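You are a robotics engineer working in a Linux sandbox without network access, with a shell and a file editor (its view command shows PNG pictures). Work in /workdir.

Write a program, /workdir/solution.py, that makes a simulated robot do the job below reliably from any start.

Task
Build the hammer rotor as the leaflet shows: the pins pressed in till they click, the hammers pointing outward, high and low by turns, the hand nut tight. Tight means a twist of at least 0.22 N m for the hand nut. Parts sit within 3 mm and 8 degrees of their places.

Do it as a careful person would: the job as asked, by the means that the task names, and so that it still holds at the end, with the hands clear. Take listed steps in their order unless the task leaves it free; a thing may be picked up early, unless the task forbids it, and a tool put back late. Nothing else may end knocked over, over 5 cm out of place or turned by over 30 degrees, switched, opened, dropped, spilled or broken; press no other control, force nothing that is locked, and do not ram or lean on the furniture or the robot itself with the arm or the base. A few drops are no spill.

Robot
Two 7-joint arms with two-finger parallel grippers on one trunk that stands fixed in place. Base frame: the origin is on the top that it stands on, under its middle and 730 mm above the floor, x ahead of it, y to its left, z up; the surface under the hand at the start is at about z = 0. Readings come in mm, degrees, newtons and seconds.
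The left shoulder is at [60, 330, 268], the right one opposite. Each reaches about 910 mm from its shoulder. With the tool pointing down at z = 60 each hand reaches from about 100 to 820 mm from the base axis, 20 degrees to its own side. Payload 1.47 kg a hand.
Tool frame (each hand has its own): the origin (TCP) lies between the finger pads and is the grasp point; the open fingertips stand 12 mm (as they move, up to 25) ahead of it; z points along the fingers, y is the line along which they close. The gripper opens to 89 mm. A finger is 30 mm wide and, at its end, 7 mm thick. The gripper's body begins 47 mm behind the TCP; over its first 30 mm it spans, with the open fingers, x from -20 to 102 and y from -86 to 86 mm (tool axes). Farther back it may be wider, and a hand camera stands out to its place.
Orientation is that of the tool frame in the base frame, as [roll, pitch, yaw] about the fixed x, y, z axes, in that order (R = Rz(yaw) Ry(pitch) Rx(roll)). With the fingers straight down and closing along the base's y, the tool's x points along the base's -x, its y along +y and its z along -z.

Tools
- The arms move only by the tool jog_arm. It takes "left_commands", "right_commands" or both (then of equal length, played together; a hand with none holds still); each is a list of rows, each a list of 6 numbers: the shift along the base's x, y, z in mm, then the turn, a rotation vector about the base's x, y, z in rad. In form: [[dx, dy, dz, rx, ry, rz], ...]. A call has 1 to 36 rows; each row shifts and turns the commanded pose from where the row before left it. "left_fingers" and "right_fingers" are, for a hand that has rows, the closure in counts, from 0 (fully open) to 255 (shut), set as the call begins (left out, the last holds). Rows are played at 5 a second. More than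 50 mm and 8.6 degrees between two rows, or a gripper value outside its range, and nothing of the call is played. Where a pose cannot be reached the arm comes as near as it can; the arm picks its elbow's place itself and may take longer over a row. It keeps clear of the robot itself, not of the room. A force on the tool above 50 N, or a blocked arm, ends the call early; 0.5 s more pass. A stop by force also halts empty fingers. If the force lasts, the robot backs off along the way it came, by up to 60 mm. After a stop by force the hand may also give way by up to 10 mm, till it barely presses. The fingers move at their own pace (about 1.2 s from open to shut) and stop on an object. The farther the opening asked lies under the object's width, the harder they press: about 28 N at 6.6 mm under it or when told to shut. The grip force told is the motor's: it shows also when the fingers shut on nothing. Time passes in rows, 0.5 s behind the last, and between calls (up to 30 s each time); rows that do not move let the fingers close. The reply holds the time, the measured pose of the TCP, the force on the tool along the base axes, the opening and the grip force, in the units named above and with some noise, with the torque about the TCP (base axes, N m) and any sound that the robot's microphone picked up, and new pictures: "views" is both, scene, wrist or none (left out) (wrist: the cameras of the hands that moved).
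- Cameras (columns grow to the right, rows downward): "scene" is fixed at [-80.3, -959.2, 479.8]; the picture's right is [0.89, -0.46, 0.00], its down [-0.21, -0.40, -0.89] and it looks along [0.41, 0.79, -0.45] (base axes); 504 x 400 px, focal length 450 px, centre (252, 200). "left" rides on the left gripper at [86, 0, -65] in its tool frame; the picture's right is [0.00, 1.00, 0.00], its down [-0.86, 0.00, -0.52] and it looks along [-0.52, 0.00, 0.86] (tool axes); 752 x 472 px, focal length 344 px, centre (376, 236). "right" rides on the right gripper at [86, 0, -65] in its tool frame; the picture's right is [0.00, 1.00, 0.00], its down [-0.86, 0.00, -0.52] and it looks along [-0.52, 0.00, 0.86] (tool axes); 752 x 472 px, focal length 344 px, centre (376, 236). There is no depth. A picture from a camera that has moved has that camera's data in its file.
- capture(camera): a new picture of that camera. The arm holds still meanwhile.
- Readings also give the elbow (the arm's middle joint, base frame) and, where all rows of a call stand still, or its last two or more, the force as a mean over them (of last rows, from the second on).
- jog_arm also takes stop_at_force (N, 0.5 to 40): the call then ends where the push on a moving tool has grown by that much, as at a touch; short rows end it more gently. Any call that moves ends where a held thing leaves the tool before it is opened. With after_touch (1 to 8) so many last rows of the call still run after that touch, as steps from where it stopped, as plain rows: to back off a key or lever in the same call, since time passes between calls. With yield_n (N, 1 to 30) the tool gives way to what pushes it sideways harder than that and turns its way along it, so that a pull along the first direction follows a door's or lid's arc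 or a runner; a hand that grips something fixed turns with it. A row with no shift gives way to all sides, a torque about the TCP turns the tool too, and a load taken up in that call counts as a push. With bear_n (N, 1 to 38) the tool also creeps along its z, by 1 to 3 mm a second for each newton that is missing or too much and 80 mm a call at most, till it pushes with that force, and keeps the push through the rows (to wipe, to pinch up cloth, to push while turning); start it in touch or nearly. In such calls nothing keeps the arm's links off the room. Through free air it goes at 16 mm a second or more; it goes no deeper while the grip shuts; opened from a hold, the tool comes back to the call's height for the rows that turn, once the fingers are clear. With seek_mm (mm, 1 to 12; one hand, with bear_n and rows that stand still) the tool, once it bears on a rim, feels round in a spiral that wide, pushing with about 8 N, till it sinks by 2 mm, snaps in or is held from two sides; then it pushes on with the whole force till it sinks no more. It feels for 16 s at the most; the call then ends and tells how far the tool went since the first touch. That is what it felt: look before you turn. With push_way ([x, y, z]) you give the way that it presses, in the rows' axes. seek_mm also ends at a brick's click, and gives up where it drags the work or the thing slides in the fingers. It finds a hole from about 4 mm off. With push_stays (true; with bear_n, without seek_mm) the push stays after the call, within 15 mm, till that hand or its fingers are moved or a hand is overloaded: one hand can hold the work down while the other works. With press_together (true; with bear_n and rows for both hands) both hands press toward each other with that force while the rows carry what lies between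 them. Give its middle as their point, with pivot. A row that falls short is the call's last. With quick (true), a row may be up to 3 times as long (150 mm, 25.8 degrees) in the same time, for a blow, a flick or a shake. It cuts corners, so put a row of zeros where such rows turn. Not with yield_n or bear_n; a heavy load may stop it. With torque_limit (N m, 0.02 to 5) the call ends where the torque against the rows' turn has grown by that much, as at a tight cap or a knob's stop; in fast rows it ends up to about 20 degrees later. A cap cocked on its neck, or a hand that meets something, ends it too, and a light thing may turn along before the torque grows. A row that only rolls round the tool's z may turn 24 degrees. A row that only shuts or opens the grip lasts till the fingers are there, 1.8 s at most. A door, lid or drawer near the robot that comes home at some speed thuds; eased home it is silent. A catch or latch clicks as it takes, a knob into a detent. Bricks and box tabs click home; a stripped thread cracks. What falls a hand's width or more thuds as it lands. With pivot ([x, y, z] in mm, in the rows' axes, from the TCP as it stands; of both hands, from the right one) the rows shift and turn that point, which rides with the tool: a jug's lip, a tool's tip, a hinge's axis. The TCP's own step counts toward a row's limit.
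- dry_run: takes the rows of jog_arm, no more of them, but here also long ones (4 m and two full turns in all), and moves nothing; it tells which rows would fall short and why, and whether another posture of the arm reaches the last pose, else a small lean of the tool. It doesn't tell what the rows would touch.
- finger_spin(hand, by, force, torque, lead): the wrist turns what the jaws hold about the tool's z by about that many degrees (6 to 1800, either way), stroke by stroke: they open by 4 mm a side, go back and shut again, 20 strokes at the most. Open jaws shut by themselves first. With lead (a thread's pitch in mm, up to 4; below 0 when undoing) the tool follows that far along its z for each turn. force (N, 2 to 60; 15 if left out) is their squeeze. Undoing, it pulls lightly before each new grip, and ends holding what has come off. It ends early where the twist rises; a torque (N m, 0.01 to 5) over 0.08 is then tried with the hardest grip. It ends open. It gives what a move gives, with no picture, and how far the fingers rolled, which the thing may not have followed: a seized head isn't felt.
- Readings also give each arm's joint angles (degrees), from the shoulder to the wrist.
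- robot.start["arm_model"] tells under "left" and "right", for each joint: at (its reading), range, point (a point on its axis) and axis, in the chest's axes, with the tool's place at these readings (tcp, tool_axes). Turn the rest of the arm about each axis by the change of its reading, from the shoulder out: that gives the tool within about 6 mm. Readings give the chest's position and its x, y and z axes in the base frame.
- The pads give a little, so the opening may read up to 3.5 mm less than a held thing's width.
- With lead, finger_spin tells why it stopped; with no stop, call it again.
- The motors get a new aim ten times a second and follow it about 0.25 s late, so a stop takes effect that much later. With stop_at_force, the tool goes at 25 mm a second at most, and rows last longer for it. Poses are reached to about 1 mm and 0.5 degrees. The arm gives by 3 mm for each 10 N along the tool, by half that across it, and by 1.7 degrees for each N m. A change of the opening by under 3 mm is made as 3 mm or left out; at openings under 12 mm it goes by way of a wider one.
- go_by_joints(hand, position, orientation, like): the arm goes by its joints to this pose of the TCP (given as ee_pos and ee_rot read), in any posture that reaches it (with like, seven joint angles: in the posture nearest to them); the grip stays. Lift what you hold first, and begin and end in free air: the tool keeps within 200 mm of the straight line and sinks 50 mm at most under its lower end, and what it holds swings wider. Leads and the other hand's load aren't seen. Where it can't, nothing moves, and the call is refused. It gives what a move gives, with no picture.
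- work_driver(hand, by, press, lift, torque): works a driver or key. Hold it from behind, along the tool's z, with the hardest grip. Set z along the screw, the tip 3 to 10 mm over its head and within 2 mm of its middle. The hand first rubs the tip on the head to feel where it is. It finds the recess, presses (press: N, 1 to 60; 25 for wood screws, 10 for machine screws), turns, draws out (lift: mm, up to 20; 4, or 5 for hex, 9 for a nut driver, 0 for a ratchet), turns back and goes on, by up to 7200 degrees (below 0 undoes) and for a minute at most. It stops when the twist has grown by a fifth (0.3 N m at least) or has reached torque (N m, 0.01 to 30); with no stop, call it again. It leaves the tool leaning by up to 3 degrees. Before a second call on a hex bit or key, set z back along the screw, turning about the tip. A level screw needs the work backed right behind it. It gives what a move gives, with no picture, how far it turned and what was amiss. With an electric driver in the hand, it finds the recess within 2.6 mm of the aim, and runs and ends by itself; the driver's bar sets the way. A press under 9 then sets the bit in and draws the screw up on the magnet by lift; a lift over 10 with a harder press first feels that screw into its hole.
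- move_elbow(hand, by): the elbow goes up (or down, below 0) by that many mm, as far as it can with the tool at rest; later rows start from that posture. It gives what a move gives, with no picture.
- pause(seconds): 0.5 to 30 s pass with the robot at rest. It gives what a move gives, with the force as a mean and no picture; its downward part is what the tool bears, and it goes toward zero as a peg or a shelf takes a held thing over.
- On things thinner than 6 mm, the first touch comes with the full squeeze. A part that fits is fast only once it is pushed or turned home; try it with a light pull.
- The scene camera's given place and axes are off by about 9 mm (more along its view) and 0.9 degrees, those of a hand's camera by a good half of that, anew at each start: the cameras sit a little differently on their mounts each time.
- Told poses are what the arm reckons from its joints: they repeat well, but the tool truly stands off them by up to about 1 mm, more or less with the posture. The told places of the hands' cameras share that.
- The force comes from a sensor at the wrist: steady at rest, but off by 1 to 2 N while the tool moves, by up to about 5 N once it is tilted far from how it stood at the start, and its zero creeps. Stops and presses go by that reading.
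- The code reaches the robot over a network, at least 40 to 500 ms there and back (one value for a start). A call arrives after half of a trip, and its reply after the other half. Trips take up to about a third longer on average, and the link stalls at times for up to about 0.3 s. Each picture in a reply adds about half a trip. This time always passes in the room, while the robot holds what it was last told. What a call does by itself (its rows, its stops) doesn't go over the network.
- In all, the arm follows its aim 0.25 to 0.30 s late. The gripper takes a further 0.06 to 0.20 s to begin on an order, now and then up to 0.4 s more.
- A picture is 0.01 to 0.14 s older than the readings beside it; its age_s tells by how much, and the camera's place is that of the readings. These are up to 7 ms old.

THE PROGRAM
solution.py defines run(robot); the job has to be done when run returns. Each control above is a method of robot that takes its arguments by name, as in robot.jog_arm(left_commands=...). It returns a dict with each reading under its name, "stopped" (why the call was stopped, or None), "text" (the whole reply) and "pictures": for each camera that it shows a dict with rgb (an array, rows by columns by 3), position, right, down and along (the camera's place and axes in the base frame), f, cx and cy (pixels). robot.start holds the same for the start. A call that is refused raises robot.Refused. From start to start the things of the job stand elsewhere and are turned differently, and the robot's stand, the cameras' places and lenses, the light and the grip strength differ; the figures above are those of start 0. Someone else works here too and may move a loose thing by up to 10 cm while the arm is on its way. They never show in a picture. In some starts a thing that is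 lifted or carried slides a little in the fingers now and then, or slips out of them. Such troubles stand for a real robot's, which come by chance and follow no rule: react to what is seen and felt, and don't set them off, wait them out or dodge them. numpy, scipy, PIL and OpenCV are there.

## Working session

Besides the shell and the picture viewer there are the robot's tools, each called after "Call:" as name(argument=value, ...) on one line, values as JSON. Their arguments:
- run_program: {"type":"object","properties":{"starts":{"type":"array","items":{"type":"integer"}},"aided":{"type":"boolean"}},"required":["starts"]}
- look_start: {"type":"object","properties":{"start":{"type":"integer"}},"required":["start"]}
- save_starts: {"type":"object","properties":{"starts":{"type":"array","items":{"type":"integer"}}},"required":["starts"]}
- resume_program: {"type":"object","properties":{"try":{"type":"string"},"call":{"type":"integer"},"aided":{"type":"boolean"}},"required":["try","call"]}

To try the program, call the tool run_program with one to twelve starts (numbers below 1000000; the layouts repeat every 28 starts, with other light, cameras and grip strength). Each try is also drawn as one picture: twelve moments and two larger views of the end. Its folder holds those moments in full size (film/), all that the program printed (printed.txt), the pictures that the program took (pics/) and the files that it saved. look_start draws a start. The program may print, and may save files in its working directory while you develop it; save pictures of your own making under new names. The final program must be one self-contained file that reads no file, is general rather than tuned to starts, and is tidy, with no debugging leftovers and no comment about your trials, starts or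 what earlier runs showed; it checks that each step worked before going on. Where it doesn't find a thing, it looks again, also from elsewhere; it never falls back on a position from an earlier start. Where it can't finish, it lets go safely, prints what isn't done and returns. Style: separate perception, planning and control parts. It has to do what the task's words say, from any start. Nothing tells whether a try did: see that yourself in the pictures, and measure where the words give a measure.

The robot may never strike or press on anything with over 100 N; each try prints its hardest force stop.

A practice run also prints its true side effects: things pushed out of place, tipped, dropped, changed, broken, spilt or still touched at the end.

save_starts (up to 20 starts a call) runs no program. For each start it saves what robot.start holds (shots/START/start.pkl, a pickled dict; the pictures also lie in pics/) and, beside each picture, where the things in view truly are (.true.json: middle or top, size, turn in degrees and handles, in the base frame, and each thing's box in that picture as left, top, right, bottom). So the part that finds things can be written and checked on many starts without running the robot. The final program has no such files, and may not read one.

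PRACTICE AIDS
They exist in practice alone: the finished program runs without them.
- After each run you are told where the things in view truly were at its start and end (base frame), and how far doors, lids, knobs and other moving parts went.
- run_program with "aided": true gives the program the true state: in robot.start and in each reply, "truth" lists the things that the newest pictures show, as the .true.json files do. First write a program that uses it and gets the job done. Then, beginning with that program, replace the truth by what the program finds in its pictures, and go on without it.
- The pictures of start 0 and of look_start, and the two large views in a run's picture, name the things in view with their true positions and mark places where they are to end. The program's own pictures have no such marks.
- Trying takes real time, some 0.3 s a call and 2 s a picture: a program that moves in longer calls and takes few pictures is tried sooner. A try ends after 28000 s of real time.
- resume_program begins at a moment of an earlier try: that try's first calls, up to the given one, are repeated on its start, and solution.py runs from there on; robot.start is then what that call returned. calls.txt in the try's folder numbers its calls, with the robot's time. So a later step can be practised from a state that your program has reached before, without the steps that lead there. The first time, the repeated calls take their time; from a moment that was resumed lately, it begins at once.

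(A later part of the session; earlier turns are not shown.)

Call:
run_program(starts=[0,1,6,25,58,59,60,66,67,71,80,82], aided=true)

```text
start 0: the program did not end by itself; ended at 136 s after 86 calls; force stops 0; side effects: none; picture: runs/020_start0/film.png
truly, at the start (base frame, mm): rotor hub middle [386.0, -169.0, 53.0], turned -69.0 degrees; short spacer middle [290.0, 71.0, 13.0], turned -104.0 degrees; mill hammer middle [291.0, -388.0, 19.0], turned -3.0 degrees; long spacer middle [491.0, 157.0, 23.0], turned -106.0 degrees; long spacer middle [326.0, 252.0, 23.0], turned -116.0 degrees; mill hammer middle [288.0, -444.0, 19.0], turned -6.0 degrees; short spacer middle [248.0, 52.0, 13.0], turned -14.0 degrees; mill hammer middle [286.0, -500.0, 19.0], turned -5.0 degrees; long spacer middle [512.0, 58.0, 23.0], turned 108.0 degrees; long spacer middle [410.0, 260.0, 23.0], turned -112.0 degrees; mill hammer middle [283.0, -556.0, 19.0], turned -1.0 degrees; rotor disc middle [441.0, -402.0, 20.0], turned -110.0 degrees; rotor washer middle [393.0, -548.0, 17.0], turned -93.0 degrees; hammer pin middle [456.0, 237.0, 43.0], turned -92.0 degrees; hammer pin middle [454.0, 181.0, 43.0], turned -92.0 degrees; hammer pin middle [453.0, 126.0, 43.0], turned -92.0 degrees
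truly, at the end (base frame, mm): rotor hub middle [386.0, -169.0, 53.0], turned -69.0 degrees; short spacer middle [290.0, 71.0, 13.0], turned -104.0 degrees; mill hammer middle [291.0, -388.0, 19.0], turned -3.0 degrees; long spacer middle [491.0, 157.0, 23.0], turned -106.0 degrees; long spacer middle [326.0, 252.0, 23.0], turned -116.0 degrees; mill hammer middle [288.0, -444.0, 19.0], turned -6.0 degrees; short spacer middle [110.0, 45.0, 5.0], turned 103.0 degrees; short spacer middle [248.0, 52.0, 13.0], turned -14.0 degrees; mill hammer middle [286.0, -500.0, 19.0], turned -5.0 degrees; long spacer middle [512.0, 58.0, 23.0], turned 108.0 degrees; long spacer middle [410.0, 260.0, 23.0], turned -112.0 degrees; mill hammer middle [283.0, -556.0, 19.0], turned -1.0 degrees; rotor disc middle [441.0, -402.0, 20.0], turned -110.0 degrees; rotor washer middle [393.0, -548.0, 17.0], turned -93.0 degrees; hammer pin middle [456.0, 237.0, 43.0], turned -92.0 degrees; hammer pin middle [454.0, 181.0, 43.0], turned -92.0 degrees
layout 0

start 1: the program did not end by itself; ended at 143 s after 86 calls; force stops 0; side effects: none; picture: runs/020_start1/film.png
truly, at the start (base frame, mm): rotor hub middle [364.0, -111.0, 53.0], turned 111.0 degrees; short spacer middle [288.0, 176.0, 13.0], turned -45.0 degrees; long spacer middle [394.0, 297.0, 23.0], turned 137.0 degrees; long spacer middle [416.0, 141.0, 23.0], turned 174.0 degrees; short spacer middle [293.0, 376.0, 10.0], turned -146.0 degrees; short spacer middle [184.0, 151.0, 5.0], turned 163.0 degrees; long spacer middle [488.0, 190.0, 23.0], turned -143.0 degrees; long spacer middle [508.0, 245.0, 23.0], turned 145.0 degrees; short spacer middle [203.0, 338.0, 10.0], turned -86.0 degrees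; rotor disc middle [366.0, -269.0, 20.0], turned 111.0 degrees; rotor washer middle [356.0, -421.0, 17.0], turned -87.0 degrees; hammer pin middle [450.0, 334.0, 43.0], turned -90.0 degrees; hammer pin middle [450.0, 278.0, 43.0], turned -90.0 degrees; hammer pin middle [450.0, 222.0, 43.0], turned -90.0 degrees; hammer pin middle [450.0, 166.0, 43.0], turned -90.0 degrees; hand nut middle [480.0, -434.0, 16.0], turned 19.0 degrees
truly, at the end (base frame, mm): rotor hub middle [364.0, -111.0, 53.0], turned 111.0 degrees; short spacer middle [288.0, 176.0, 13.0], turned -45.0 degrees; mill hammer middle [239.0, -272.0, 19.0], turned 3.0 degrees; long spacer middle [394.0, 297.0, 23.0], turned 137.0 degrees; long spacer middle [416.0, 141.0, 23.0], turned 174.0 degrees; short spacer middle [293.0, 376.0, 10.0], turned -146.0 degrees; short spacer middle [184.0, 151.0, 5.0], turned 163.0 degrees; long spacer middle [488.0, 190.0, 23.0], turned -143.0 degrees; long spacer middle [508.0, 245.0, 23.0], turned 145.0 degrees; mill hammer middle [246.0, -440.0, 19.0], turned 4.0 degrees; short spacer middle [203.0, 338.0, 10.0], turned -86.0 degrees; rotor disc middle [366.0, -269.0, 20.0], turned 111.0 degrees; rotor washer middle [356.0, -421.0, 17.0], turned -87.0 degrees; hammer pin middle [450.0, 334.0, 43.0], turned -90.0 degrees; hammer pin middle [450.0, 278.0, 43.0], turned -90.0 degrees; hammer pin middle [450.0, 222.0, 43.0], turned -90.0 degrees
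layout 1

start 6: the program did not end by itself; ended at 419 s after 228 calls; force stops 0; side effects: none; picture: runs/020_start6/film.png
truly, at the start (base frame, mm): rotor hub middle [396.0, 207.0, 53.0], turned -27.0 degrees; short spacer middle [258.0, 496.0, 13.0], turned 31.0 degrees; mill hammer middle [268.0, -63.0, 19.0], turned -8.0 degrees; long spacer middle [351.0, 383.0, 23.0], turned -31.0 degrees; long spacer middle [367.0, 539.0, 23.0], turned 76.0 degrees; mill hammer middle [260.0, -118.0, 19.0], turned -11.0 degrees; short spacer middle [166.0, 388.0, 5.0], turned 101.0 degrees; short spacer middle [248.0, 542.0, 13.0], turned -32.0 degrees; mill hammer middle [253.0, -174.0, 19.0], turned -9.0 degrees; long spacer middle [517.0, 580.0, 15.0], turned 88.0 degrees; long spacer middle [537.0, 384.0, 10.0], turned -94.0 degrees; short spacer middle [300.0, 354.0, 13.0], turned 147.0 degrees; rotor disc middle [423.0, -45.0, 20.0], turned -58.0 degrees; rotor washer middle [356.0, -230.0, 17.0], turned -98.0 degrees; hammer pin middle [450.0, 534.0, 43.0], turned -90.0 degrees; hammer pin middle [450.0, 478.0, 43.0], turned -90.0 degrees
truly, at the end (base frame, mm): rotor hub middle [396.0, 207.0, 53.0], turned -27.0 degrees; short spacer middle [258.0, 496.0, 13.0], turned 31.0 degrees; mill hammer middle [268.0, -63.0, 19.0], turned -8.0 degrees; long spacer middle [351.0, 383.0, 23.0], turned -31.0 degrees; long spacer middle [367.0, 539.0, 23.0], turned 76.0 degrees; mill hammer middle [260.0, -118.0, 19.0], turned -11.0 degrees; short spacer middle [166.0, 388.0, 5.0], turned 101.0 degrees; short spacer middle [248.0, 542.0, 13.0], turned -32.0 degrees; mill hammer middle [253.0, -174.0, 19.0], turned -9.0 degrees; long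 spacer middle [517.0, 580.0, 15.0], turned 88.0 degrees; long spacer middle [537.0, 384.0, 10.0], turned -94.0 degrees; mill hammer middle [245.0, -229.0, 19.0], turned -6.0 degrees; short spacer middle [300.0, 354.0, 13.0], turned 147.0 degrees; rotor disc middle [423.0, -45.0, 20.0], turned -58.0 degrees; rotor washer middle [356.0, -230.0, 17.0], turned -98.0 degrees; hammer pin middle [441.0, 184.0, 23.0], turned -122.0 degrees
layout 6
pin 4: it is not to be seen on its seat

start 25: the program ran to its end; ended at 672 s after 332 calls; force stops 0; side effects: none; picture: runs/020_start25/film.png
truly, at the start (base frame, mm): rotor hub middle [482.0, 26.0, 53.0], turned 177.0 degrees; short spacer middle [189.0, -283.0, 5.0], turned -112.0 degrees; mill hammer middle [690.0, -110.0, 19.0], turned 90.0 degrees; long spacer middle [311.0, -1.0, 23.0], turned 35.0 degrees; long spacer middle [180.0, 153.0, 23.0], turned 151.0 degrees; mill hammer middle [746.0, -110.0, 19.0], turned 87.0 degrees; short spacer middle [252.0, -102.0, 13.0], turned 52.0 degrees; short spacer middle [296.0, -103.0, 13.0], turned 179.0 degrees; mill hammer middle [802.0, -110.0, 19.0], turned 89.0 degrees; long spacer middle [111.0, 24.0, 23.0], turned -133.0 degrees; long spacer middle [114.0, 188.0, 10.0], turned -175.0 degrees; mill hammer middle [858.0, -109.0, 19.0], turned 92.0 degrees; rotor disc middle [679.0, 5.0, 20.0], turned 5.0 degrees; rotor washer middle [843.0, 1.0, 17.0], turned 0.0 degrees; hammer pin middle [130.0, 101.0, 43.0], turned 5.0 degrees; hammer pin middle [185.0, 106.0, 43.0], turned 5.0 degrees
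truly, at the end (base frame, mm): rotor hub middle [482.0, 26.0, 53.0], turned 177.0 degrees; short spacer middle [189.0, -283.0, 5.0], turned -112.0 degrees; mill hammer middle [690.0, -110.0, 19.0], turned 90.0 degrees; long spacer middle [311.0, -1.0, 23.0], turned 35.0 degrees; long spacer middle [180.0, 153.0, 23.0], turned 151.0 degrees; mill hammer middle [746.0, -110.0, 19.0], turned 87.0 degrees; short spacer middle [252.0, -102.0, 13.0], turned 52.0 degrees; short spacer middle [296.0, -103.0, 13.0], turned 179.0 degrees; mill hammer middle [802.0, -110.0, 19.0], turned 89.0 degrees; long spacer middle [111.0, 24.0, 23.0], turned -133.0 degrees; long spacer middle [114.0, 188.0, 10.0], turned -175.0 degrees; mill hammer middle [858.0, -109.0, 19.0], turned 92.0 degrees; short spacer middle [108.0, -113.0, 10.0], turned 66.0 degrees; rotor disc middle [679.0, 5.0, 20.0], turned 5.0 degrees; rotor washer middle [843.0, 1.0, 17.0], turned 0.0 degrees; hammer pin middle [130.0, 101.0, 43.0], turned 5.0 degrees
layout 25
pin 1: no pin can be reached
pin 1: no pin can be reached
pin 1: no pin can be reached
Gave up at: pin 1 ['pin 1 is not on the rotor', 'pin 2 is not on the rotor', 'pin 3 is not on the rotor', 'pin 4 is not on the rotor', 'lower spacer 2 is not on the rotor', 'lower spacer 4 is not on the rotor', 'lower spacer 1 is not on the rotor', 'lower spacer 3 is not on the rotor', 'hammer 2 is not on the rotor', 'hammer 4 is not on the rotor', 'hammer 1 is not on the rotor', 'hammer 3 is not on the rotor', 'upper spacer 2 is not on the rotor', 'upper spacer 4 is not on the rotor', 'upper spacer 1 is not on the rotor', 'upper spacer 3 is not on the rotor', 'rotor disc is not on the rotor', 'washer is not on the rotor', 'hand nut is not on the rotor', 'the hand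 nut is not tight']

start 58: the program ran to its end; ended at 17 s after 46 calls; force stops 0; side effects: none; picture: runs/020_start58/film.png
truly, at the start (base frame, mm): rotor hub middle [406.0, -124.0, 53.0], turned 84.0 degrees; short spacer middle [82.0, 233.0, 5.0], turned -12.0 degrees; mill hammer middle [274.0, -333.0, 19.0], turned 4.0 degrees; long spacer middle [388.0, 284.0, 23.0], turned -176.0 degrees; long spacer middle [543.0, 289.0, 10.0], turned 90.0 degrees; mill hammer middle [278.0, -388.0, 19.0], turned 1.0 degrees; short spacer middle [237.0, 280.0, 13.0], turned -170.0 degrees; short spacer middle [217.0, 153.0, 13.0], turned -117.0 degrees; mill hammer middle [282.0, -444.0, 19.0], turned 2.0 degrees; long spacer middle [365.0, 338.0, 10.0], turned 12.0 degrees; long spacer middle [489.0, 218.0, 23.0], turned -27.0 degrees; mill hammer middle [286.0, -500.0, 19.0], turned 6.0 degrees; short spacer middle [296.0, 301.0, 13.0], turned -160.0 degrees; rotor disc middle [394.0, -293.0, 20.0], turned 135.0 degrees; rotor washer middle [394.0, -479.0, 17.0], turned -86.0 degrees; hammer pin middle [450.0, 284.0, 43.0], turned -90.0 degrees
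truly, at the end (base frame, mm): rotor hub middle [406.0, -124.0, 53.0], turned 84.0 degrees; short spacer middle [82.0, 233.0, 5.0], turned -12.0 degrees; mill hammer middle [274.0, -333.0, 19.0], turned 4.0 degrees; long spacer middle [388.0, 284.0, 23.0], turned -176.0 degrees; long spacer middle [543.0, 289.0, 10.0], turned 90.0 degrees; mill hammer middle [278.0, -388.0, 19.0], turned 1.0 degrees; short spacer middle [237.0, 280.0, 13.0], turned -170.0 degrees; short spacer middle [217.0, 153.0, 13.0], turned -117.0 degrees; mill hammer middle [282.0, -444.0, 19.0], turned 2.0 degrees; long spacer middle [365.0, 338.0, 10.0], turned 12.0 degrees; long spacer middle [489.0, 218.0, 23.0], turned -27.0 degrees; mill hammer middle [286.0, -500.0, 19.0], turned 6.0 degrees; short spacer middle [296.0, 301.0, 13.0], turned -160.0 degrees; rotor disc middle [394.0, -293.0, 20.0], turned 135.0 degrees; rotor washer middle [394.0, -479.0, 17.0], turned -86.0 degrees; hammer pin middle [450.0, 284.0, 43.0], turned -90.0 degrees
0) None -30 30 180 (100, '0.0', "the arm would meet the robot's body") [30, -11, 0, 169, 0, 53, 0] True
PROBE left (60, 330) None -30 40 0 (116, '0.0', "the arm would meet the robot's body") [30, 0, 0, 160, 0, 60, 180] True
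PROBE left (60, 330) None -30 40 180 (98, '0.0', "the arm would meet the robot's body") [30, 0, 0, 160, 0, 60, 0] True
PROBE left (60, 330) None -30 50 0 (100, '0.0', "the arm would meet the robot's body") [30, 10, 0, 152, 0, 68, 180] True
PROBE left (60, 330) None -30 50 180 (99, '0.0', "the arm would meet the robot's body") [30, 10, 0, 152, 0, 68, 0] True
PROBE left (60, 330) None 0 20 0 (146, '0.0', "the arm would meet the robot's body") [0, -24, 0, 177, 0, 47, -180] True
PROBE left (60, 330) None 0 20 180 (98, '0.0', "the arm would meet the robot's body") [0, -24, 0, 177, 0, 47, 0] True
PROBE left (60, 330) None 0 30 0 (124, '0.0', "the arm would meet the robot's body") [0, -11, 0, 169, 0, 53, -180] True
PROBE left (60, 330) None 0 30 180 (96, '0.0', "the arm would meet the robot's body") [0, -11, 0, 169, 0, 53, 0] True
PROBE left (60, 330) None 0 40 0 (105, '0.0', "the arm would meet the robot's body") [0, 0, 0, 160, 0, 60, -180] True
PROBE left (60, 330) None 0 40 180 (98, '0.0', "the arm would meet the robot's body") [0, 0, 0, 160, 0, 60, 0] True
PROBE left (60, 330) None 0 50 0 (100, '0.0', "the arm would meet the robot's body") [0, 10, 0, 152, 0, 68, -180] True
PROBE left (60, 330) None 0 50 180 (100, '0.0', "the arm would meet the robot's body") [0, 10, 0, 152, 0, 68, 0] True
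PROBE left (60, 330) None 40 20 0 (146, '0.0', "the arm would meet the robot's body") [-40, -24, 0, 177, 0, 47, -180] True
PROBE left (60, 330) None 40 20 180 (98, '0.0', "the arm would meet the robot's body") [-40, -24, 0, 177, 0, 47, 0] True
PROBE left (60, 330) None 40 30 0 (124, '0.0', "the arm would meet the robot's body") [-40, -11, 0, 169, 0, 53, -180] True
PROBE left (60, 330) None 40 30 180 (95, '0.0', "the arm would meet the robot's body") [-40, -11, 0, 169, 0, 53, 0] True
PROBE left (60, 330) None 40 40 0 (105, '0.0', "the arm would meet the robot's body") [-40, 0, 0, 160, 0, 60, -180] True
PROBE left (60, 330) None 40 40 180 (95, '0.0', "the arm would meet the robot's body") [-40, 0, 0, 160, 0, 60, 0] True
PROBE left (60, 330) None 40 50 0 (98, '0.0', "the arm would meet the robot's body") [-40, 10, 0, 152, 0, 68, -180] True
PROBE left (60, 330) None 40 50 180 (98, '0.0', "the arm would meet the robot's body") [-40, 10, 0, 152, 0, 68, 0] True

start 59: the program ran to its end; ended at 806 s after 457 calls; force stops 0; side effects: none; picture: runs/020_start59/film.png
truly, at the start (base frame, mm): rotor hub middle [359.0, -87.0, 53.0], turned 42.0 degrees; short spacer middle [284.0, 201.0, 13.0], turned 23.0 degrees; mill hammer middle [223.0, -273.0, 19.0], turned 4.0 degrees; long spacer middle [532.0, 168.0, 10.0], turned -96.0 degrees; long spacer middle [416.0, 168.0, 23.0], turned -41.0 degrees; mill hammer middle [227.0, -329.0, 19.0], turned 1.0 degrees; short spacer middle [237.0, 194.0, 13.0], turned -171.0 degrees; short spacer middle [209.0, 324.0, 10.0], turned 59.0 degrees; mill hammer middle [231.0, -385.0, 19.0], turned 3.0 degrees; long spacer middle [514.0, 343.0, 23.0], turned -16.0 degrees; long spacer middle [533.0,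 273.0, 10.0], turned -98.0 degrees; mill hammer middle [235.0, -441.0, 19.0], turned 6.0 degrees; short spacer middle [250.0, 136.0, 13.0], turned -123.0 degrees; rotor disc middle [345.0, -314.0, 20.0], turned -169.0 degrees; rotor washer middle [344.0, -418.0, 17.0], turned -86.0 degrees; hammer pin middle [450.0, 334.0, 43.0], turned -90.0 degrees
truly, at the end (base frame, mm): rotor hub middle [359.0, -87.0, 53.0], turned 42.0 degrees; short spacer middle [429.0, 20.0, 5.0], turned -79.0 degrees; mill hammer middle [281.0, -246.0, 12.0], turned -101.0 degrees; long spacer middle [438.0, 66.0, 15.0], turned -41.0 degrees; long spacer middle [406.0, 47.0, 10.0], turned 12.0 degrees; mill hammer middle [244.0, -296.0, 19.0], turned -21.0 degrees; short spacer middle [238.0, 195.0, 13.0], turned -173.0 degrees; short spacer middle [347.0, 142.0, 13.0], turned 62.0 degrees; mill hammer middle [264.0, -54.0, 4.0], turned 94.0 degrees; long spacer middle [381.0, -76.0, 33.0], turned -59.0 degrees; long spacer middle [585.0, 159.0, 10.0], turned -132.0 degrees; mill hammer middle [400.0, -213.0, 12.0], turned 6.0 degrees; short spacer middle [245.0, 124.0, 10.0], turned -80.0 degrees; rotor disc middle [350.0, -164.0, 25.0], turned -148.0 degrees; rotor washer middle [356.0, -211.0, 13.0], turned 85.0 degrees; hammer pin middle [406.0, 192.0, 43.0], turned -125.0 degrees
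layout 24
DROP long spacer [358.  18. 137.] 7 10
DROP pin [415.  39. 156.] 7 11
DROP long spacer [ 387. -117.  138.] 15 16
DROP hammer [ 223. -272.  126.] 2 10
hammer 3 IndexError('list index out of range')
DROP hammer [318. -41. 127.] 18 19
DROP short spacer [250. 137. 126.] 3 10
DROP short spacer [348.   2. 126.] 8 12
DROP short spacer [238. 194.  71.] 1 14
DROP washer [ 348. -334.  124.] 4 11
DROP rotor disc [ 355. -161.  133.] 7 10
DROP long spacer [440.  68.  74.] 1 10
DROP pin [394. -80. 157.] 11 13
DROP short spacer [340. 172. 126.] 5 12
DROP hand nut [ 448. -384.  128.] 4 13
DROP long spacer [600. 229. 105.] 2 13
DROP pin [450. 279. 100.] 1 18
DROP pin [406. 193. 156.] 11 26
DROP hammer [ 363. -199.  127.] 9 12

start 60: the program did not end by itself; ended at 736 s after 414 calls; force stops 0; side effects: none; picture: runs/020_start60/film.png
truly, at the start (base frame, mm): rotor hub middle [437.0, -86.0, 53.0], turned -84.0 degrees; short spacer middle [275.0, 87.0, 13.0], turned 156.0 degrees; mill hammer middle [257.0, -341.0, 19.0], turned 12.0 degrees; long spacer middle [328.0, 290.0, 23.0], turned 33.0 degrees; long spacer middle [489.0, 190.0, 23.0], turned 171.0 degrees; mill hammer middle [268.0, -396.0, 19.0], turned 9.0 degrees; short spacer middle [233.0, 200.0, 13.0], turned 45.0 degrees; short spacer middle [122.0, 86.0, 5.0], turned -24.0 degrees; mill hammer middle [279.0, -450.0, 19.0], turned 10.0 degrees; long spacer middle [402.0, 310.0, 23.0], turned -83.0 degrees; long spacer middle [546.0, 115.0, 10.0], turned 82.0 degrees; mill hammer middle [291.0, -505.0, 19.0], turned 14.0 degrees; short spacer middle [252.0, 142.0, 13.0], turned -169.0 degrees; rotor disc middle [390.0, -278.0, 20.0], turned -99.0 degrees; rotor washer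 middle [395.0, -469.0, 17.0], turned -78.0 degrees; hammer pin middle [450.0, 284.0, 43.0], turned -90.0 degrees
truly, at the end (base frame, mm): rotor hub middle [437.0, -86.0, 53.0], turned -84.0 degrees; short spacer middle [352.0, 6.0, 5.0], turned 119.0 degrees; mill hammer middle [258.0, -337.0, 19.0], turned 14.0 degrees; long spacer middle [276.0, 57.0, 10.0], turned -100.0 degrees; long spacer middle [475.0, 103.0, 18.0], turned 23.0 degrees; mill hammer middle [441.0, -188.0, 24.0], turned 112.0 degrees; short spacer middle [233.0, 199.0, 13.0], turned 39.0 degrees; short spacer middle [73.0, -18.0, 5.0], turned 151.0 degrees; mill hammer middle [311.0, -397.0, 16.0], turned -3.0 degrees; long spacer middle [385.0, 34.0, 10.0], turned 56.0 degrees; long spacer middle [332.0, 134.0, 18.0], turned 51.0 degrees; mill hammer middle [334.0, -297.0, 12.0], turned 11.0 degrees; short spacer middle [432.0, -45.0, 23.0], turned -150.0 degrees; rotor disc middle [410.0, -187.0, 22.0], turned -80.0 degrees; rotor washer middle [437.0, -86.0, 69.0], turned -24.0 degrees; hammer pin middle [467.0, -111.0, 23.0], turned -17.0 degrees
layout 26
DROP pin [448. 117. 100.] 1 17
DROP pin [444. -16. 157.] 8 12
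DROP short spacer [341.  -0. 126.] 9 19
DROP short spacer [431. -45. 128.] 10 11
DROP hammer [ 256. -339.  128.] 2 14
DROP rotor disc [ 408. -201.  134.] 5 9
DROP pin [450. 228. 128.] 2 15
DROP long spacer [479. 120. 137.] 5 13
DROP short spacer [232. 200.  71.] 1 13
DROP hand nut [ 490. -403.  133.] 6 16
DROP pin [478. -81. 158.] 12 13
DROP hammer [ 435. -173.  126.] 18 25
DROP hammer [ 293. -425.  124.] 3 15
DROP long spacer [371.  44. 137.] 14 21
DROP hammer [ 334. -298.  125.] 7 13
DROP long spacer [455.  37. 137.] 10 14
DROP long spacer [355. 118. 136.] 4 10
DROP short spacer [149.  68. 126.] 4 14
DROP washer [437. -87. 125.] 12 13

start 66: the program ran to its end; ended at 21 s after 55 calls; force stops 0; side effects: none; picture: runs/020_start66/film.png
truly, at the start (base frame, mm): rotor hub middle [378.0, -123.0, 53.0], turned -67.0 degrees; short spacer middle [217.0, 185.0, 13.0], turned 19.0 degrees; mill hammer middle [219.0, -397.0, 19.0], turned 10.0 degrees; long spacer middle [330.0, 231.0, 23.0], turned -120.0 degrees; long spacer middle [495.0, 74.0, 23.0], turned -11.0 degrees; mill hammer middle [229.0, -452.0, 19.0], turned 7.0 degrees; short spacer middle [291.0, 47.0, 13.0], turned 37.0 degrees; short spacer middle [209.0, 68.0, 10.0], turned 130.0 degrees; mill hammer middle [239.0, -508.0, 19.0], turned 9.0 degrees; long spacer middle [412.0, 247.0, 23.0], turned -164.0 degrees; long spacer middle [407.0, 185.0, 23.0], turned 67.0 degrees; mill hammer middle [249.0, -563.0, 19.0], turned 12.0 degrees; short spacer middle [277.0, 228.0, 13.0], turned 16.0 degrees; rotor disc middle [340.0, -399.0, 20.0], turned 111.0 degrees; rotor washer middle [355.0, -529.0, 17.0], turned -80.0 degrees; hammer pin middle [450.0, 234.0, 43.0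], turned -90.0 degrees
truly, at the end (base frame, mm): rotor hub middle [378.0, -123.0, 53.0], turned -67.0 degrees; short spacer middle [217.0, 185.0, 13.0], turned 19.0 degrees; mill hammer middle [219.0, -397.0, 19.0], turned 10.0 degrees; long spacer middle [330.0, 231.0, 23.0], turned -120.0 degrees; long spacer middle [495.0, 74.0, 23.0], turned -11.0 degrees; mill hammer middle [229.0, -452.0, 19.0], turned 7.0 degrees; short spacer middle [291.0, 47.0, 13.0], turned 37.0 degrees; short spacer middle [209.0, 68.0, 10.0], turned 130.0 degrees; mill hammer middle [239.0, -508.0, 19.0], turned 9.0 degrees; long spacer middle [412.0, 247.0, 23.0], turned -164.0 degrees; long spacer middle [407.0, 185.0, 23.0], turned 67.0 degrees; mill hammer middle [249.0, -563.0, 19.0], turned 12.0 degrees; short spacer middle [277.0, 228.0, 13.0], turned 16.0 degrees; rotor disc middle [340.0, -399.0, 20.0], turned 111.0 degrees; rotor washer middle [355.0, -529.0, 17.0], turned -80.0 degrees; hammer pin middle [450.0, 234.0, 43.0], turned -90.0 degrees
0 0 0 (129, '0.0', "the arm would meet the robot's body") [76, 1, 0, 156, 0, 23, -104] True
PROBE left (0, 0) None 0 0 180 (73, '0.0', "the arm would meet the robot's body") [76, 1, 0, 156, 0, 23, 76] True
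PROBE left (0, 0) None 0 0 90 (103, '0.0', "the arm would meet the robot's body") [76, 1, 0, 156, 0, 23, 166] True
PROBE left (0, 0) None 0 15 0 (93, '0.0', "the arm would meet the robot's body") [71, 4, 0, 151, 27, 33, -132] True
PROBE left (0, 0) None 0 15 180 (66, '0.0', "the arm would meet the robot's body") [71, 4, 0, 151, 27, 33, 48] True
PROBE left (0, 0) None 0 30 0 (69, '0.0', "the arm would meet the robot's body") [63, 10, 0, 144, 37, 47, -148] True
PROBE left (0, 0) None 0 30 180 (69, '0.0', "the arm would meet the robot's body") [63, 10, 0, 144, 37, 47, 32] True
PROBE left (0, 0) None 30 0 0 (131, '0.0', "the arm would meet the robot's body") [77, -11, 0, 170, 0, 21, -73] True
PROBE left (0, 0) None 30 0 180 (72, '0.0', "the arm would meet the robot's body") [77, -11, 0, 170, 0, 21, 107] True
PROBE left (0, 0) None 30 0 90 (102, '0.0', "the arm would meet the robot's body") [77, -11, 0, 170, 0, 21, -163] True
PROBE left (0, 0) None 30 15 0 (94, '0.0', "the arm would meet the robot's body") [73, -11, 0, 170, 41, 23, -115] True
PROBE left (0, 0) None 30 15 180 (66, '0.0', "the arm would meet the robot's body") [73, -11, 0, 170, 41, 23, 65] True
PROBE left (0, 0) None 30 30 0 (69, '0.0', "the arm would meet the robot's body") [62, -7, 0, 166, 60, 35, -142] True
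PROBE left (0, 0) None 30 30 180 (69, '0.0', "the arm would meet the robot's body") [62, -7, 0, 166, 60, 35, 38] True
PROBE left (0, 0) None 60 0 0 (296, '0.0', 'joint 2, 4 at its end (1 is at the shoulder)') [87, -25, 0, 181, 0, 24, -33] True
PROBE left (0, 0) None 60 0 180 (296, '1.0', 'joint 2, 4, 7 at its end (1 is at the shoulder)') [87, -25, 0, 181, 0, 24, 147] True
PROBE left (0, 0) None 60 0 90 (299, '0.0', 'joint 2, 4 at its end (1 is at the shoulder)') [87, -25, 0, 181, 0, 24, -123] True
PROBE left (0, 0) None 60 15 0 (349, '0.0', 'joint 2, 4 at its end (1 is at the shoulder)') [91, -32, 0, 190, 37, 12, -64] True
PROBE left (0, 0) None 60 15 180 (349, '0.0', 'joint 2, 4 at its end (1 is at the shoulder)') [91, -33, 0, 190, 37, 12, 116] True
PROBE left (0, 0) None 60 30 0 (381, '0.0', "the arm would meet the robot's body") [90, -30, 0, 186, 101, 15, -128] True
PROBE left (0, 0) None 60 30 180 (402, '0.0', "the arm would meet the robot's body") [90, -30, 0, 186, 101, 15, 52] True

start 67: the program ran to its end; ended at 22 s after 55 calls; force stops 0; side effects: none; picture: runs/020_start67/film.png
truly, at the start (base frame, mm): rotor hub middle [340.0, -94.0, 53.0], turned -13.0 degrees; short spacer middle [69.0, 81.0, 5.0], turned -77.0 degrees; mill hammer middle [256.0, -384.0, 19.0], turned 8.0 degrees; long spacer middle [320.0, 241.0, 23.0], turned 143.0 degrees; long spacer middle [402.0, 281.0, 10.0], turned 175.0 degrees; mill hammer middle [265.0, -439.0, 19.0], turned 6.0 degrees; short spacer middle [233.0, 115.0, 13.0], turned 33.0 degrees; short spacer middle [289.0, 156.0, 13.0], turned 82.0 degrees; mill hammer middle [273.0, -495.0, 19.0], turned 7.0 degrees; long spacer middle [519.0, 27.0, 23.0], turned 70.0 degrees;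 long spacer middle [482.0, 209.0, 23.0], turned 102.0 degrees; mill hammer middle [281.0, -550.0, 19.0], turned 10.0 degrees; short spacer middle [184.0, 89.0, 5.0], turned -161.0 degrees; rotor disc middle [385.0, -343.0, 20.0], turned -52.0 degrees; rotor washer middle [388.0, -520.0, 17.0], turned -82.0 degrees; hammer pin middle [450.0, 220.0, 43.0], turned -86.0 degrees
truly, at the end (base frame, mm): rotor hub middle [340.0, -94.0, 53.0], turned -13.0 degrees; short spacer middle [69.0, 81.0, 5.0], turned -77.0 degrees; mill hammer middle [256.0, -384.0, 19.0], turned 8.0 degrees; long spacer middle [320.0, 241.0, 23.0], turned 143.0 degrees; long spacer middle [402.0, 281.0, 10.0], turned 175.0 degrees; mill hammer middle [265.0, -439.0, 19.0], turned 6.0 degrees; short spacer middle [233.0, 115.0, 13.0], turned 33.0 degrees; short spacer middle [289.0, 156.0, 13.0], turned 82.0 degrees; mill hammer middle [273.0, -495.0, 19.0], turned 7.0 degrees; long spacer middle [519.0, 27.0, 23.0], turned 70.0 degrees; long spacer middle [482.0, 209.0, 23.0], turned 102.0 degrees; mill hammer middle [281.0, -550.0, 19.0], turned 10.0 degrees; short spacer middle [184.0, 89.0, 5.0], turned -161.0 degrees; rotor disc middle [385.0, -343.0, 20.0], turned -52.0 degrees; rotor washer middle [388.0, -520.0, 17.0], turned -82.0 degrees; hammer pin middle [450.0, 220.0, 43.0], turned -86.0 degrees
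0 0 0 (128, '0.0', "the arm would meet the robot's body") [76, 1, 0, 156, 0, 23, -104] True
PROBE left (0, 0) None 0 0 180 (71, '0.0', "the arm would meet the robot's body") [76, 1, 0, 156, 0, 23, 76] True
PROBE left (0, 0) None 0 0 90 (101, '0.0', "the arm would meet the robot's body") [76, 1, 0, 156, 0, 23, 166] True
PROBE left (0, 0) None 0 15 0 (91, '0.0', "the arm would meet the robot's body") [71, 4, 0, 151, 27, 33, -132] True
PROBE left (0, 0) None 0 15 180 (66, '0.0', "the arm would meet the robot's body") [71, 4, 0, 151, 27, 33, 48] True
PROBE left (0, 0) None 0 30 0 (68, '0.0', "the arm would meet the robot's body") [63, 10, 0, 143, 37, 47, -148] True
PROBE left (0, 0) None 0 30 180 (68, '0.0', "the arm would meet the robot's body") [63, 10, 0, 143, 37, 47, 32] True
PROBE left (0, 0) None 30 0 0 (130, '0.0', "the arm would meet the robot's body") [77, -11, 0, 170, 0, 21, -73] True
PROBE left (0, 0) None 30 0 180 (72, '0.0', "the arm would meet the robot's body") [77, -11, 0, 170, 0, 21, 107] True
PROBE left (0, 0) None 30 0 90 (101, '0.0', "the arm would meet the robot's body") [77, -11, 0, 170, 0, 21, -163] True
PROBE left (0, 0) None 30 15 0 (92, '0.0', "the arm would meet the robot's body") [73, -11, 0, 170, 40, 23, -115] True
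PROBE left (0, 0) None 30 15 180 (66, '0.0', "the arm would meet the robot's body") [73, -11, 0, 170, 40, 23, 65] True
PROBE left (0, 0) None 30 30 0 (69, '0.0', "the arm would meet the robot's body") [62, -7, 0, 166, 59, 35, -142] True
PROBE left (0, 0) None 30 30 180 (69, '0.0', "the arm would meet the robot's body") [61, -7, 0, 166, 59, 35, 38] True
PROBE left (0, 0) None 60 0 0 (299, '0.0', 'joint 2, 4 at its end (1 is at the shoulder)') [87, -25, 0, 181, 0, 24, -33] True
PROBE left (0, 0) None 60 0 180 (302, '0.0', 'joint 2, 4, 7 at its end (1 is at the shoulder)') [87, -25, 0, 181, 0, 24, 147] True
PROBE left (0, 0) None 60 0 90 (299, '0.0', 'joint 2, 4 at its end (1 is at the shoulder)') [87, -25, 0, 181, 0, 24, -123] True
PROBE left (0, 0) None 60 15 0 (350, '0.0', 'joint 2, 4 at its end (1 is at the shoulder)') [91, -33, 0, 190, 37, 12, -64] True
PROBE left (0, 0) None 60 15 180 (349, '0.0', 'joint 2, 4 at its end (1 is at the shoulder)') [91, -33, 0, 190, 37, 12, 116] True
PROBE left (0, 0) None 60 30 0 (382, '0.0', "the arm would meet the robot's body") [90, -30, 0, 186, 101, 15, -128] True
PROBE left (0, 0) None 60 30 180 (402, '0.0', "the arm would meet the robot's body") [90, -30, 0, 186, 101, 15, 52] True

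start 71: the program did not end by itself; ended at 86 s after 54 calls; force stops 0; side effects: none; picture: runs/020_start71/film.png
truly, at the start (base frame, mm): rotor hub middle [378.0, -171.0, 53.0], turned -38.0 degrees; short spacer middle [225.0, 256.0, 13.0], turned -8.0 degrees; mill hammer middle [283.0, -333.0, 19.0], turned -8.0 degrees; long spacer middle [496.0, 233.0, 23.0], turned -26.0 degrees; long spacer middle [538.0, 67.0, 10.0], turned -91.0 degrees; mill hammer middle [275.0, -388.0, 19.0], turned -11.0 degrees; short spacer middle [180.0, 122.0, 5.0], turned 15.0 degrees; short spacer middle [283.0, 257.0, 13.0], turned 93.0 degrees; mill hammer middle [267.0, -444.0, 19.0], turned -10.0 degrees; long spacer middle [360.0, 214.0, 23.0], turned 165.0 degrees; long spacer middle [326.0, 257.0, 23.0], turned -137.0 degrees; mill hammer middle [259.0, -499.0, 19.0], turned -6.0 degrees; short spacer middle [118.0, 186.0, 5.0], turned -94.0 degrees; rotor disc middle [437.0, -339.0, 20.0], turned 25.0 degrees; rotor washer middle [370.0, -501.0, 17.0], turned -98.0 degrees; hammer pin middle [450.0, 234.0, 43.0], turned -90.0 degrees
truly, at the end (base frame, mm): rotor hub middle [378.0, -171.0, 53.0], turned -38.0 degrees; short spacer middle [225.0, 256.0, 13.0], turned -8.0 degrees; mill hammer middle [283.0, -333.0, 19.0], turned -8.0 degrees; long spacer middle [496.0, 233.0, 23.0], turned -26.0 degrees; long spacer middle [538.0, 67.0, 10.0], turned -91.0 degrees; mill hammer middle [275.0, -388.0, 19.0], turned -11.0 degrees; short spacer middle [180.0, 122.0, 5.0], turned 15.0 degrees; short spacer middle [283.0, 257.0, 13.0], turned 93.0 degrees; mill hammer middle [267.0, -444.0, 19.0], turned -10.0 degrees; long spacer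 middle [360.0, 214.0, 23.0], turned 165.0 degrees; long spacer middle [326.0, 257.0, 23.0], turned -137.0 degrees; mill hammer middle [259.0, -499.0, 19.0], turned -6.0 degrees; short spacer middle [118.0, 186.0, 5.0], turned -94.0 degrees; rotor disc middle [437.0, -339.0, 20.0], turned 25.0 degrees; rotor washer middle [370.0, -501.0, 17.0], turned -98.0 degrees; hammer pin middle [450.0, 234.0, 43.0], turned -90.0 degrees
layout 0

start 80: the program ran to its end; ended at 950 s after 445 calls; force stops 0; side effects: none; picture: runs/020_start80/film.png
truly, at the start (base frame, mm): rotor hub middle [355.0, -109.0, 53.0], turned -63.0 degrees; mill hammer middle [255.0, -376.0, 19.0], turned 0.0 degrees; long spacer middle [434.0, -1.0, 10.0], turned -177.0 degrees; long spacer middle [542.0, 264.0, 10.0], turned -82.0 degrees; mill hammer middle [256.0, -432.0, 19.0], turned -3.0 degrees; short spacer middle [284.0, 172.0, 13.0], turned -7.0 degrees; mill hammer middle [256.0, -488.0, 19.0], turned -1.0 degrees; long spacer middle [322.0, 192.0, 23.0], turned 80.0 degrees; long spacer middle [532.0, 43.0, 10.0], turned 84.0 degrees; mill hammer middle [256.0, -544.0, 19.0], turned 2.0 degrees; short spacer middle [278.0, 87.0, 13.0], turned -173.0 degrees; rotor disc middle [400.0, -414.0, 20.0], turned -90.0 degrees; rotor washer middle [366.0, -529.0, 17.0], turned -90.0 degrees; hammer pin middle [450.0, 234.0, 43.0], turned -90.0 degrees; hammer pin middle [450.0, 178.0, 43.0], turned -90.0 degrees; hammer pin middle [450.0, 122.0, 43.0], turned -90.0 degrees
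truly, at the end (base frame, mm): 
layout 26
DROP short spacer [278.  87.  70.] 1 10
rotor disc Mishap('the fingers closed to 0 mm instead of 36 mm')
DROP long spacer [322. 191.  81.] 1 14
DROP pin [450.  67. 128.] 2 10
DROP short spacer [222. -24. 125.] 6 13
DROP washer [ 360. -276.  124.] 8 13
DROP hammer [ 255. -375.   88.] 1 11
DROP hammer [319. -96. 126.] 10 12
DROP long spacer [393. -89. 137.] 6 7
DROP hammer [ 296. -174.  126.] 10 12
DROP pin [431.  52. 157.] 5 10
DROP hammer [408. -79. 126.] 14 15
DROP long spacer [339.  -8. 136.] 6 10
DROP short spacer [308.  86. 125.] 7 19
DROP pin [450. 179. 129.] 2 15
DROP pin [450. 235. 128.] 2 20
DROP short spacer [325. -51. 127.] 18 20
DROP hand nut [ 367. -147.  132.] 14 16
upper spacer 4 Mishap('the long spacer is not where it was')

start 82: the program ran to its end; ended at 1295 s after 620 calls; force stops 0; side effects: none; picture: runs/020_start82/film.png
truly, at the start (base frame, mm): rotor hub middle [399.0, -85.0, 53.0], turned -169.0 degrees; mill hammer middle [283.0, -373.0, 19.0], turned -1.0 degrees; long spacer middle [361.0, 277.0, 10.0], turned 173.0 degrees; long spacer middle [323.0, 228.0, 23.0], turned 26.0 degrees; mill hammer middle [282.0, -429.0, 19.0], turned -4.0 degrees; mill hammer middle [281.0, -485.0, 19.0], turned -3.0 degrees; long spacer middle [430.0, 96.0, 23.0], turned -46.0 degrees; long spacer middle [513.0, 250.0, 23.0], turned -10.0 degrees; mill hammer middle [279.0, -541.0, 19.0], turned 1.0 degrees; short spacer middle [281.0, 120.0, 13.0], turned 174.0 degrees; rotor disc middle [455.0, -388.0, 20.0], turned 147.0 degrees; rotor washer middle [390.0, -529.0, 17.0], turned -91.0 degrees; hammer pin middle [456.0, 220.0, 43.0], turned -87.0 degrees; hammer pin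 middle [459.0, 164.0, 43.0], turned -87.0 degrees; hammer pin middle [461.0, 108.0, 43.0], turned -87.0 degrees; hammer pin middle [464.0, 52.0, 43.0], turned -87.0 degrees
truly, at the end (base frame, mm): rotor hub middle [397.0, -85.0, 53.0], turned 37.0 degrees; short spacer middle [363.0, -110.0, 61.0], turned -2.0 degrees; mill hammer middle [433.0, -132.0, 32.0], turned 128.0 degrees; long spacer middle [372.0, -51.0, 51.0], turned -165.0 degrees; long spacer middle [430.0, -60.0, 33.0], turned 106.0 degrees; mill hammer middle [361.0, -37.0, 32.0], turned 128.0 degrees; short spacer middle [372.0, -51.0, 23.0], turned -110.0 degrees; mill hammer middle [349.0, -120.0, 52.0], turned -145.0 degrees; long spacer middle [364.0, -110.0, 33.0], turned 125.0 degrees; long spacer middle [422.0, -118.0, 51.0], turned -82.0 degrees; mill hammer middle [445.0, -48.0, 52.0], turned -141.0 degrees; short spacer middle [422.0, -118.0, 23.0], turned 155.0 degrees; rotor disc middle [397.0, -85.0, 79.0], turned 37.0 degrees; rotor washer middle [397.0, -85.0, 93.0], turned 177.0 degrees; hammer pin middle [372.0, -51.0, 41.0], turned 54.0 degrees; hammer pin middle [422.0, -118.0, 41.0], turned -150.0 degrees
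layout 0
The hand nut withstood 0.32 N m.
built
```

```bash
cd /workdir; cat /sys/fs/cgroup/memory.events /sys/fs/cgroup/memory.max /sys/fs/cgroup/memory.peak 2>&1 | head -12; dmesg 2>/dev/null | grep -i -E "killed|oom" | tail -6; free -m; for d in runs/020_*; do echo $d $(stat -c %w $d/solution.py | cut -c12-19) $(stat -c %y $d/printed.txt | cut -c12-19) $(ls $d | tr '\n' ' ') $(grep -E "mark|maxrss" $d/log.txt | tail -2); done; ps aux --sort=-rss | head -5 | cut -c1-200
```

```text
cat: /sys/fs/cgroup/memory.events: No such file or directory
cat: /sys/fs/cgroup/memory.max: No such file or directory
cat: /sys/fs/cgroup/memory.peak: No such file or directory
               total        used        free      shared  buff/cache   available
Mem:            3984         306        3734          13         136        3678
Swap:              0           0           0
runs/020_start0 08:59:18 08:59:20 calls.txt film film.png log.txt pics printed.txt solution.py
runs/020_start1 08:59:06 08:59:07 calls.txt film film.png log.txt pics printed.txt solution.py
runs/020_start25 08:59:33 09:15:46 calls.txt film film.png log.txt pics printed.txt rec.pkl solution.py == mark 332 end cpu313 wall998 maxrss 1249
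runs/020_start58 08:59:33 09:00:11 calls.txt film film.png log.txt pics printed.txt rec.pkl solution.py == mark 46 end cpu1 wall37 maxrss 89
runs/020_start59 08:59:06 09:11:34 calls.txt film film.png log.txt pics printed.txt rec.pkl solution.py == mark 457 end cpu144 wall974 maxrss 1362
runs/020_start6 08:59:35 09:07:35 calls.txt film film.png log.txt pics printed.txt solution.py == mark 143 holding pin 4 cpu51 wall417 == mark 166 recover cpu53 wall480
runs/020_start60 08:59:20 09:10:54 calls.txt film film.png log.txt pics printed.txt solution.py == mark 303 holding washer cpu61 wall687 == mark 307 dropped cpu61 wall696
runs/020_start66 08:59:06 08:59:55 calls.txt film film.png log.txt pics printed.txt rec.pkl solution.py == mark 55 end cpu1 wall47 maxrss 88
runs/020_start67 08:59:19 09:00:11 calls.txt film film.png log.txt pics printed.txt rec.pkl solution.py == mark 55 end cpu1 wall51 maxrss 89
runs/020_start71 08:59:33 08:59:35 calls.txt film film.png log.txt pics printed.txt solution.py
runs/020_start80 08:59:05 09:12:53 calls.txt film film.png log.txt pics printed.txt rec.pkl solution.py == mark 445 end cpu144 wall1080 maxrss 1359
runs/020_start82 08:59:19 09:45:51 calls.txt film film.png log.txt pics printed.txt rec.pkl solution.py == mark 620 end cpu103 wall2801 maxrss 824
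USER       PID %CPU %MEM    VSZ   RSS TTY      STAT START   TIME COMMAND
root         1  0.4  0.3  65784 13756 ?        S<Ll 05:49   1:05 /process_api --firecracker-init --addr 0.0.0.0:2024 --max-ws-buffer-size 32768 --block-local-connections --log-vsock-port 5002 --contro
agent     4729  0.0  0.1   7112  4216 ?        R    09:49   0:00 ps aux --sort=-rss
agent     4731  0.0  0.0   7696  3436 ?        S    09:49   0:00 cut -c1-200
```

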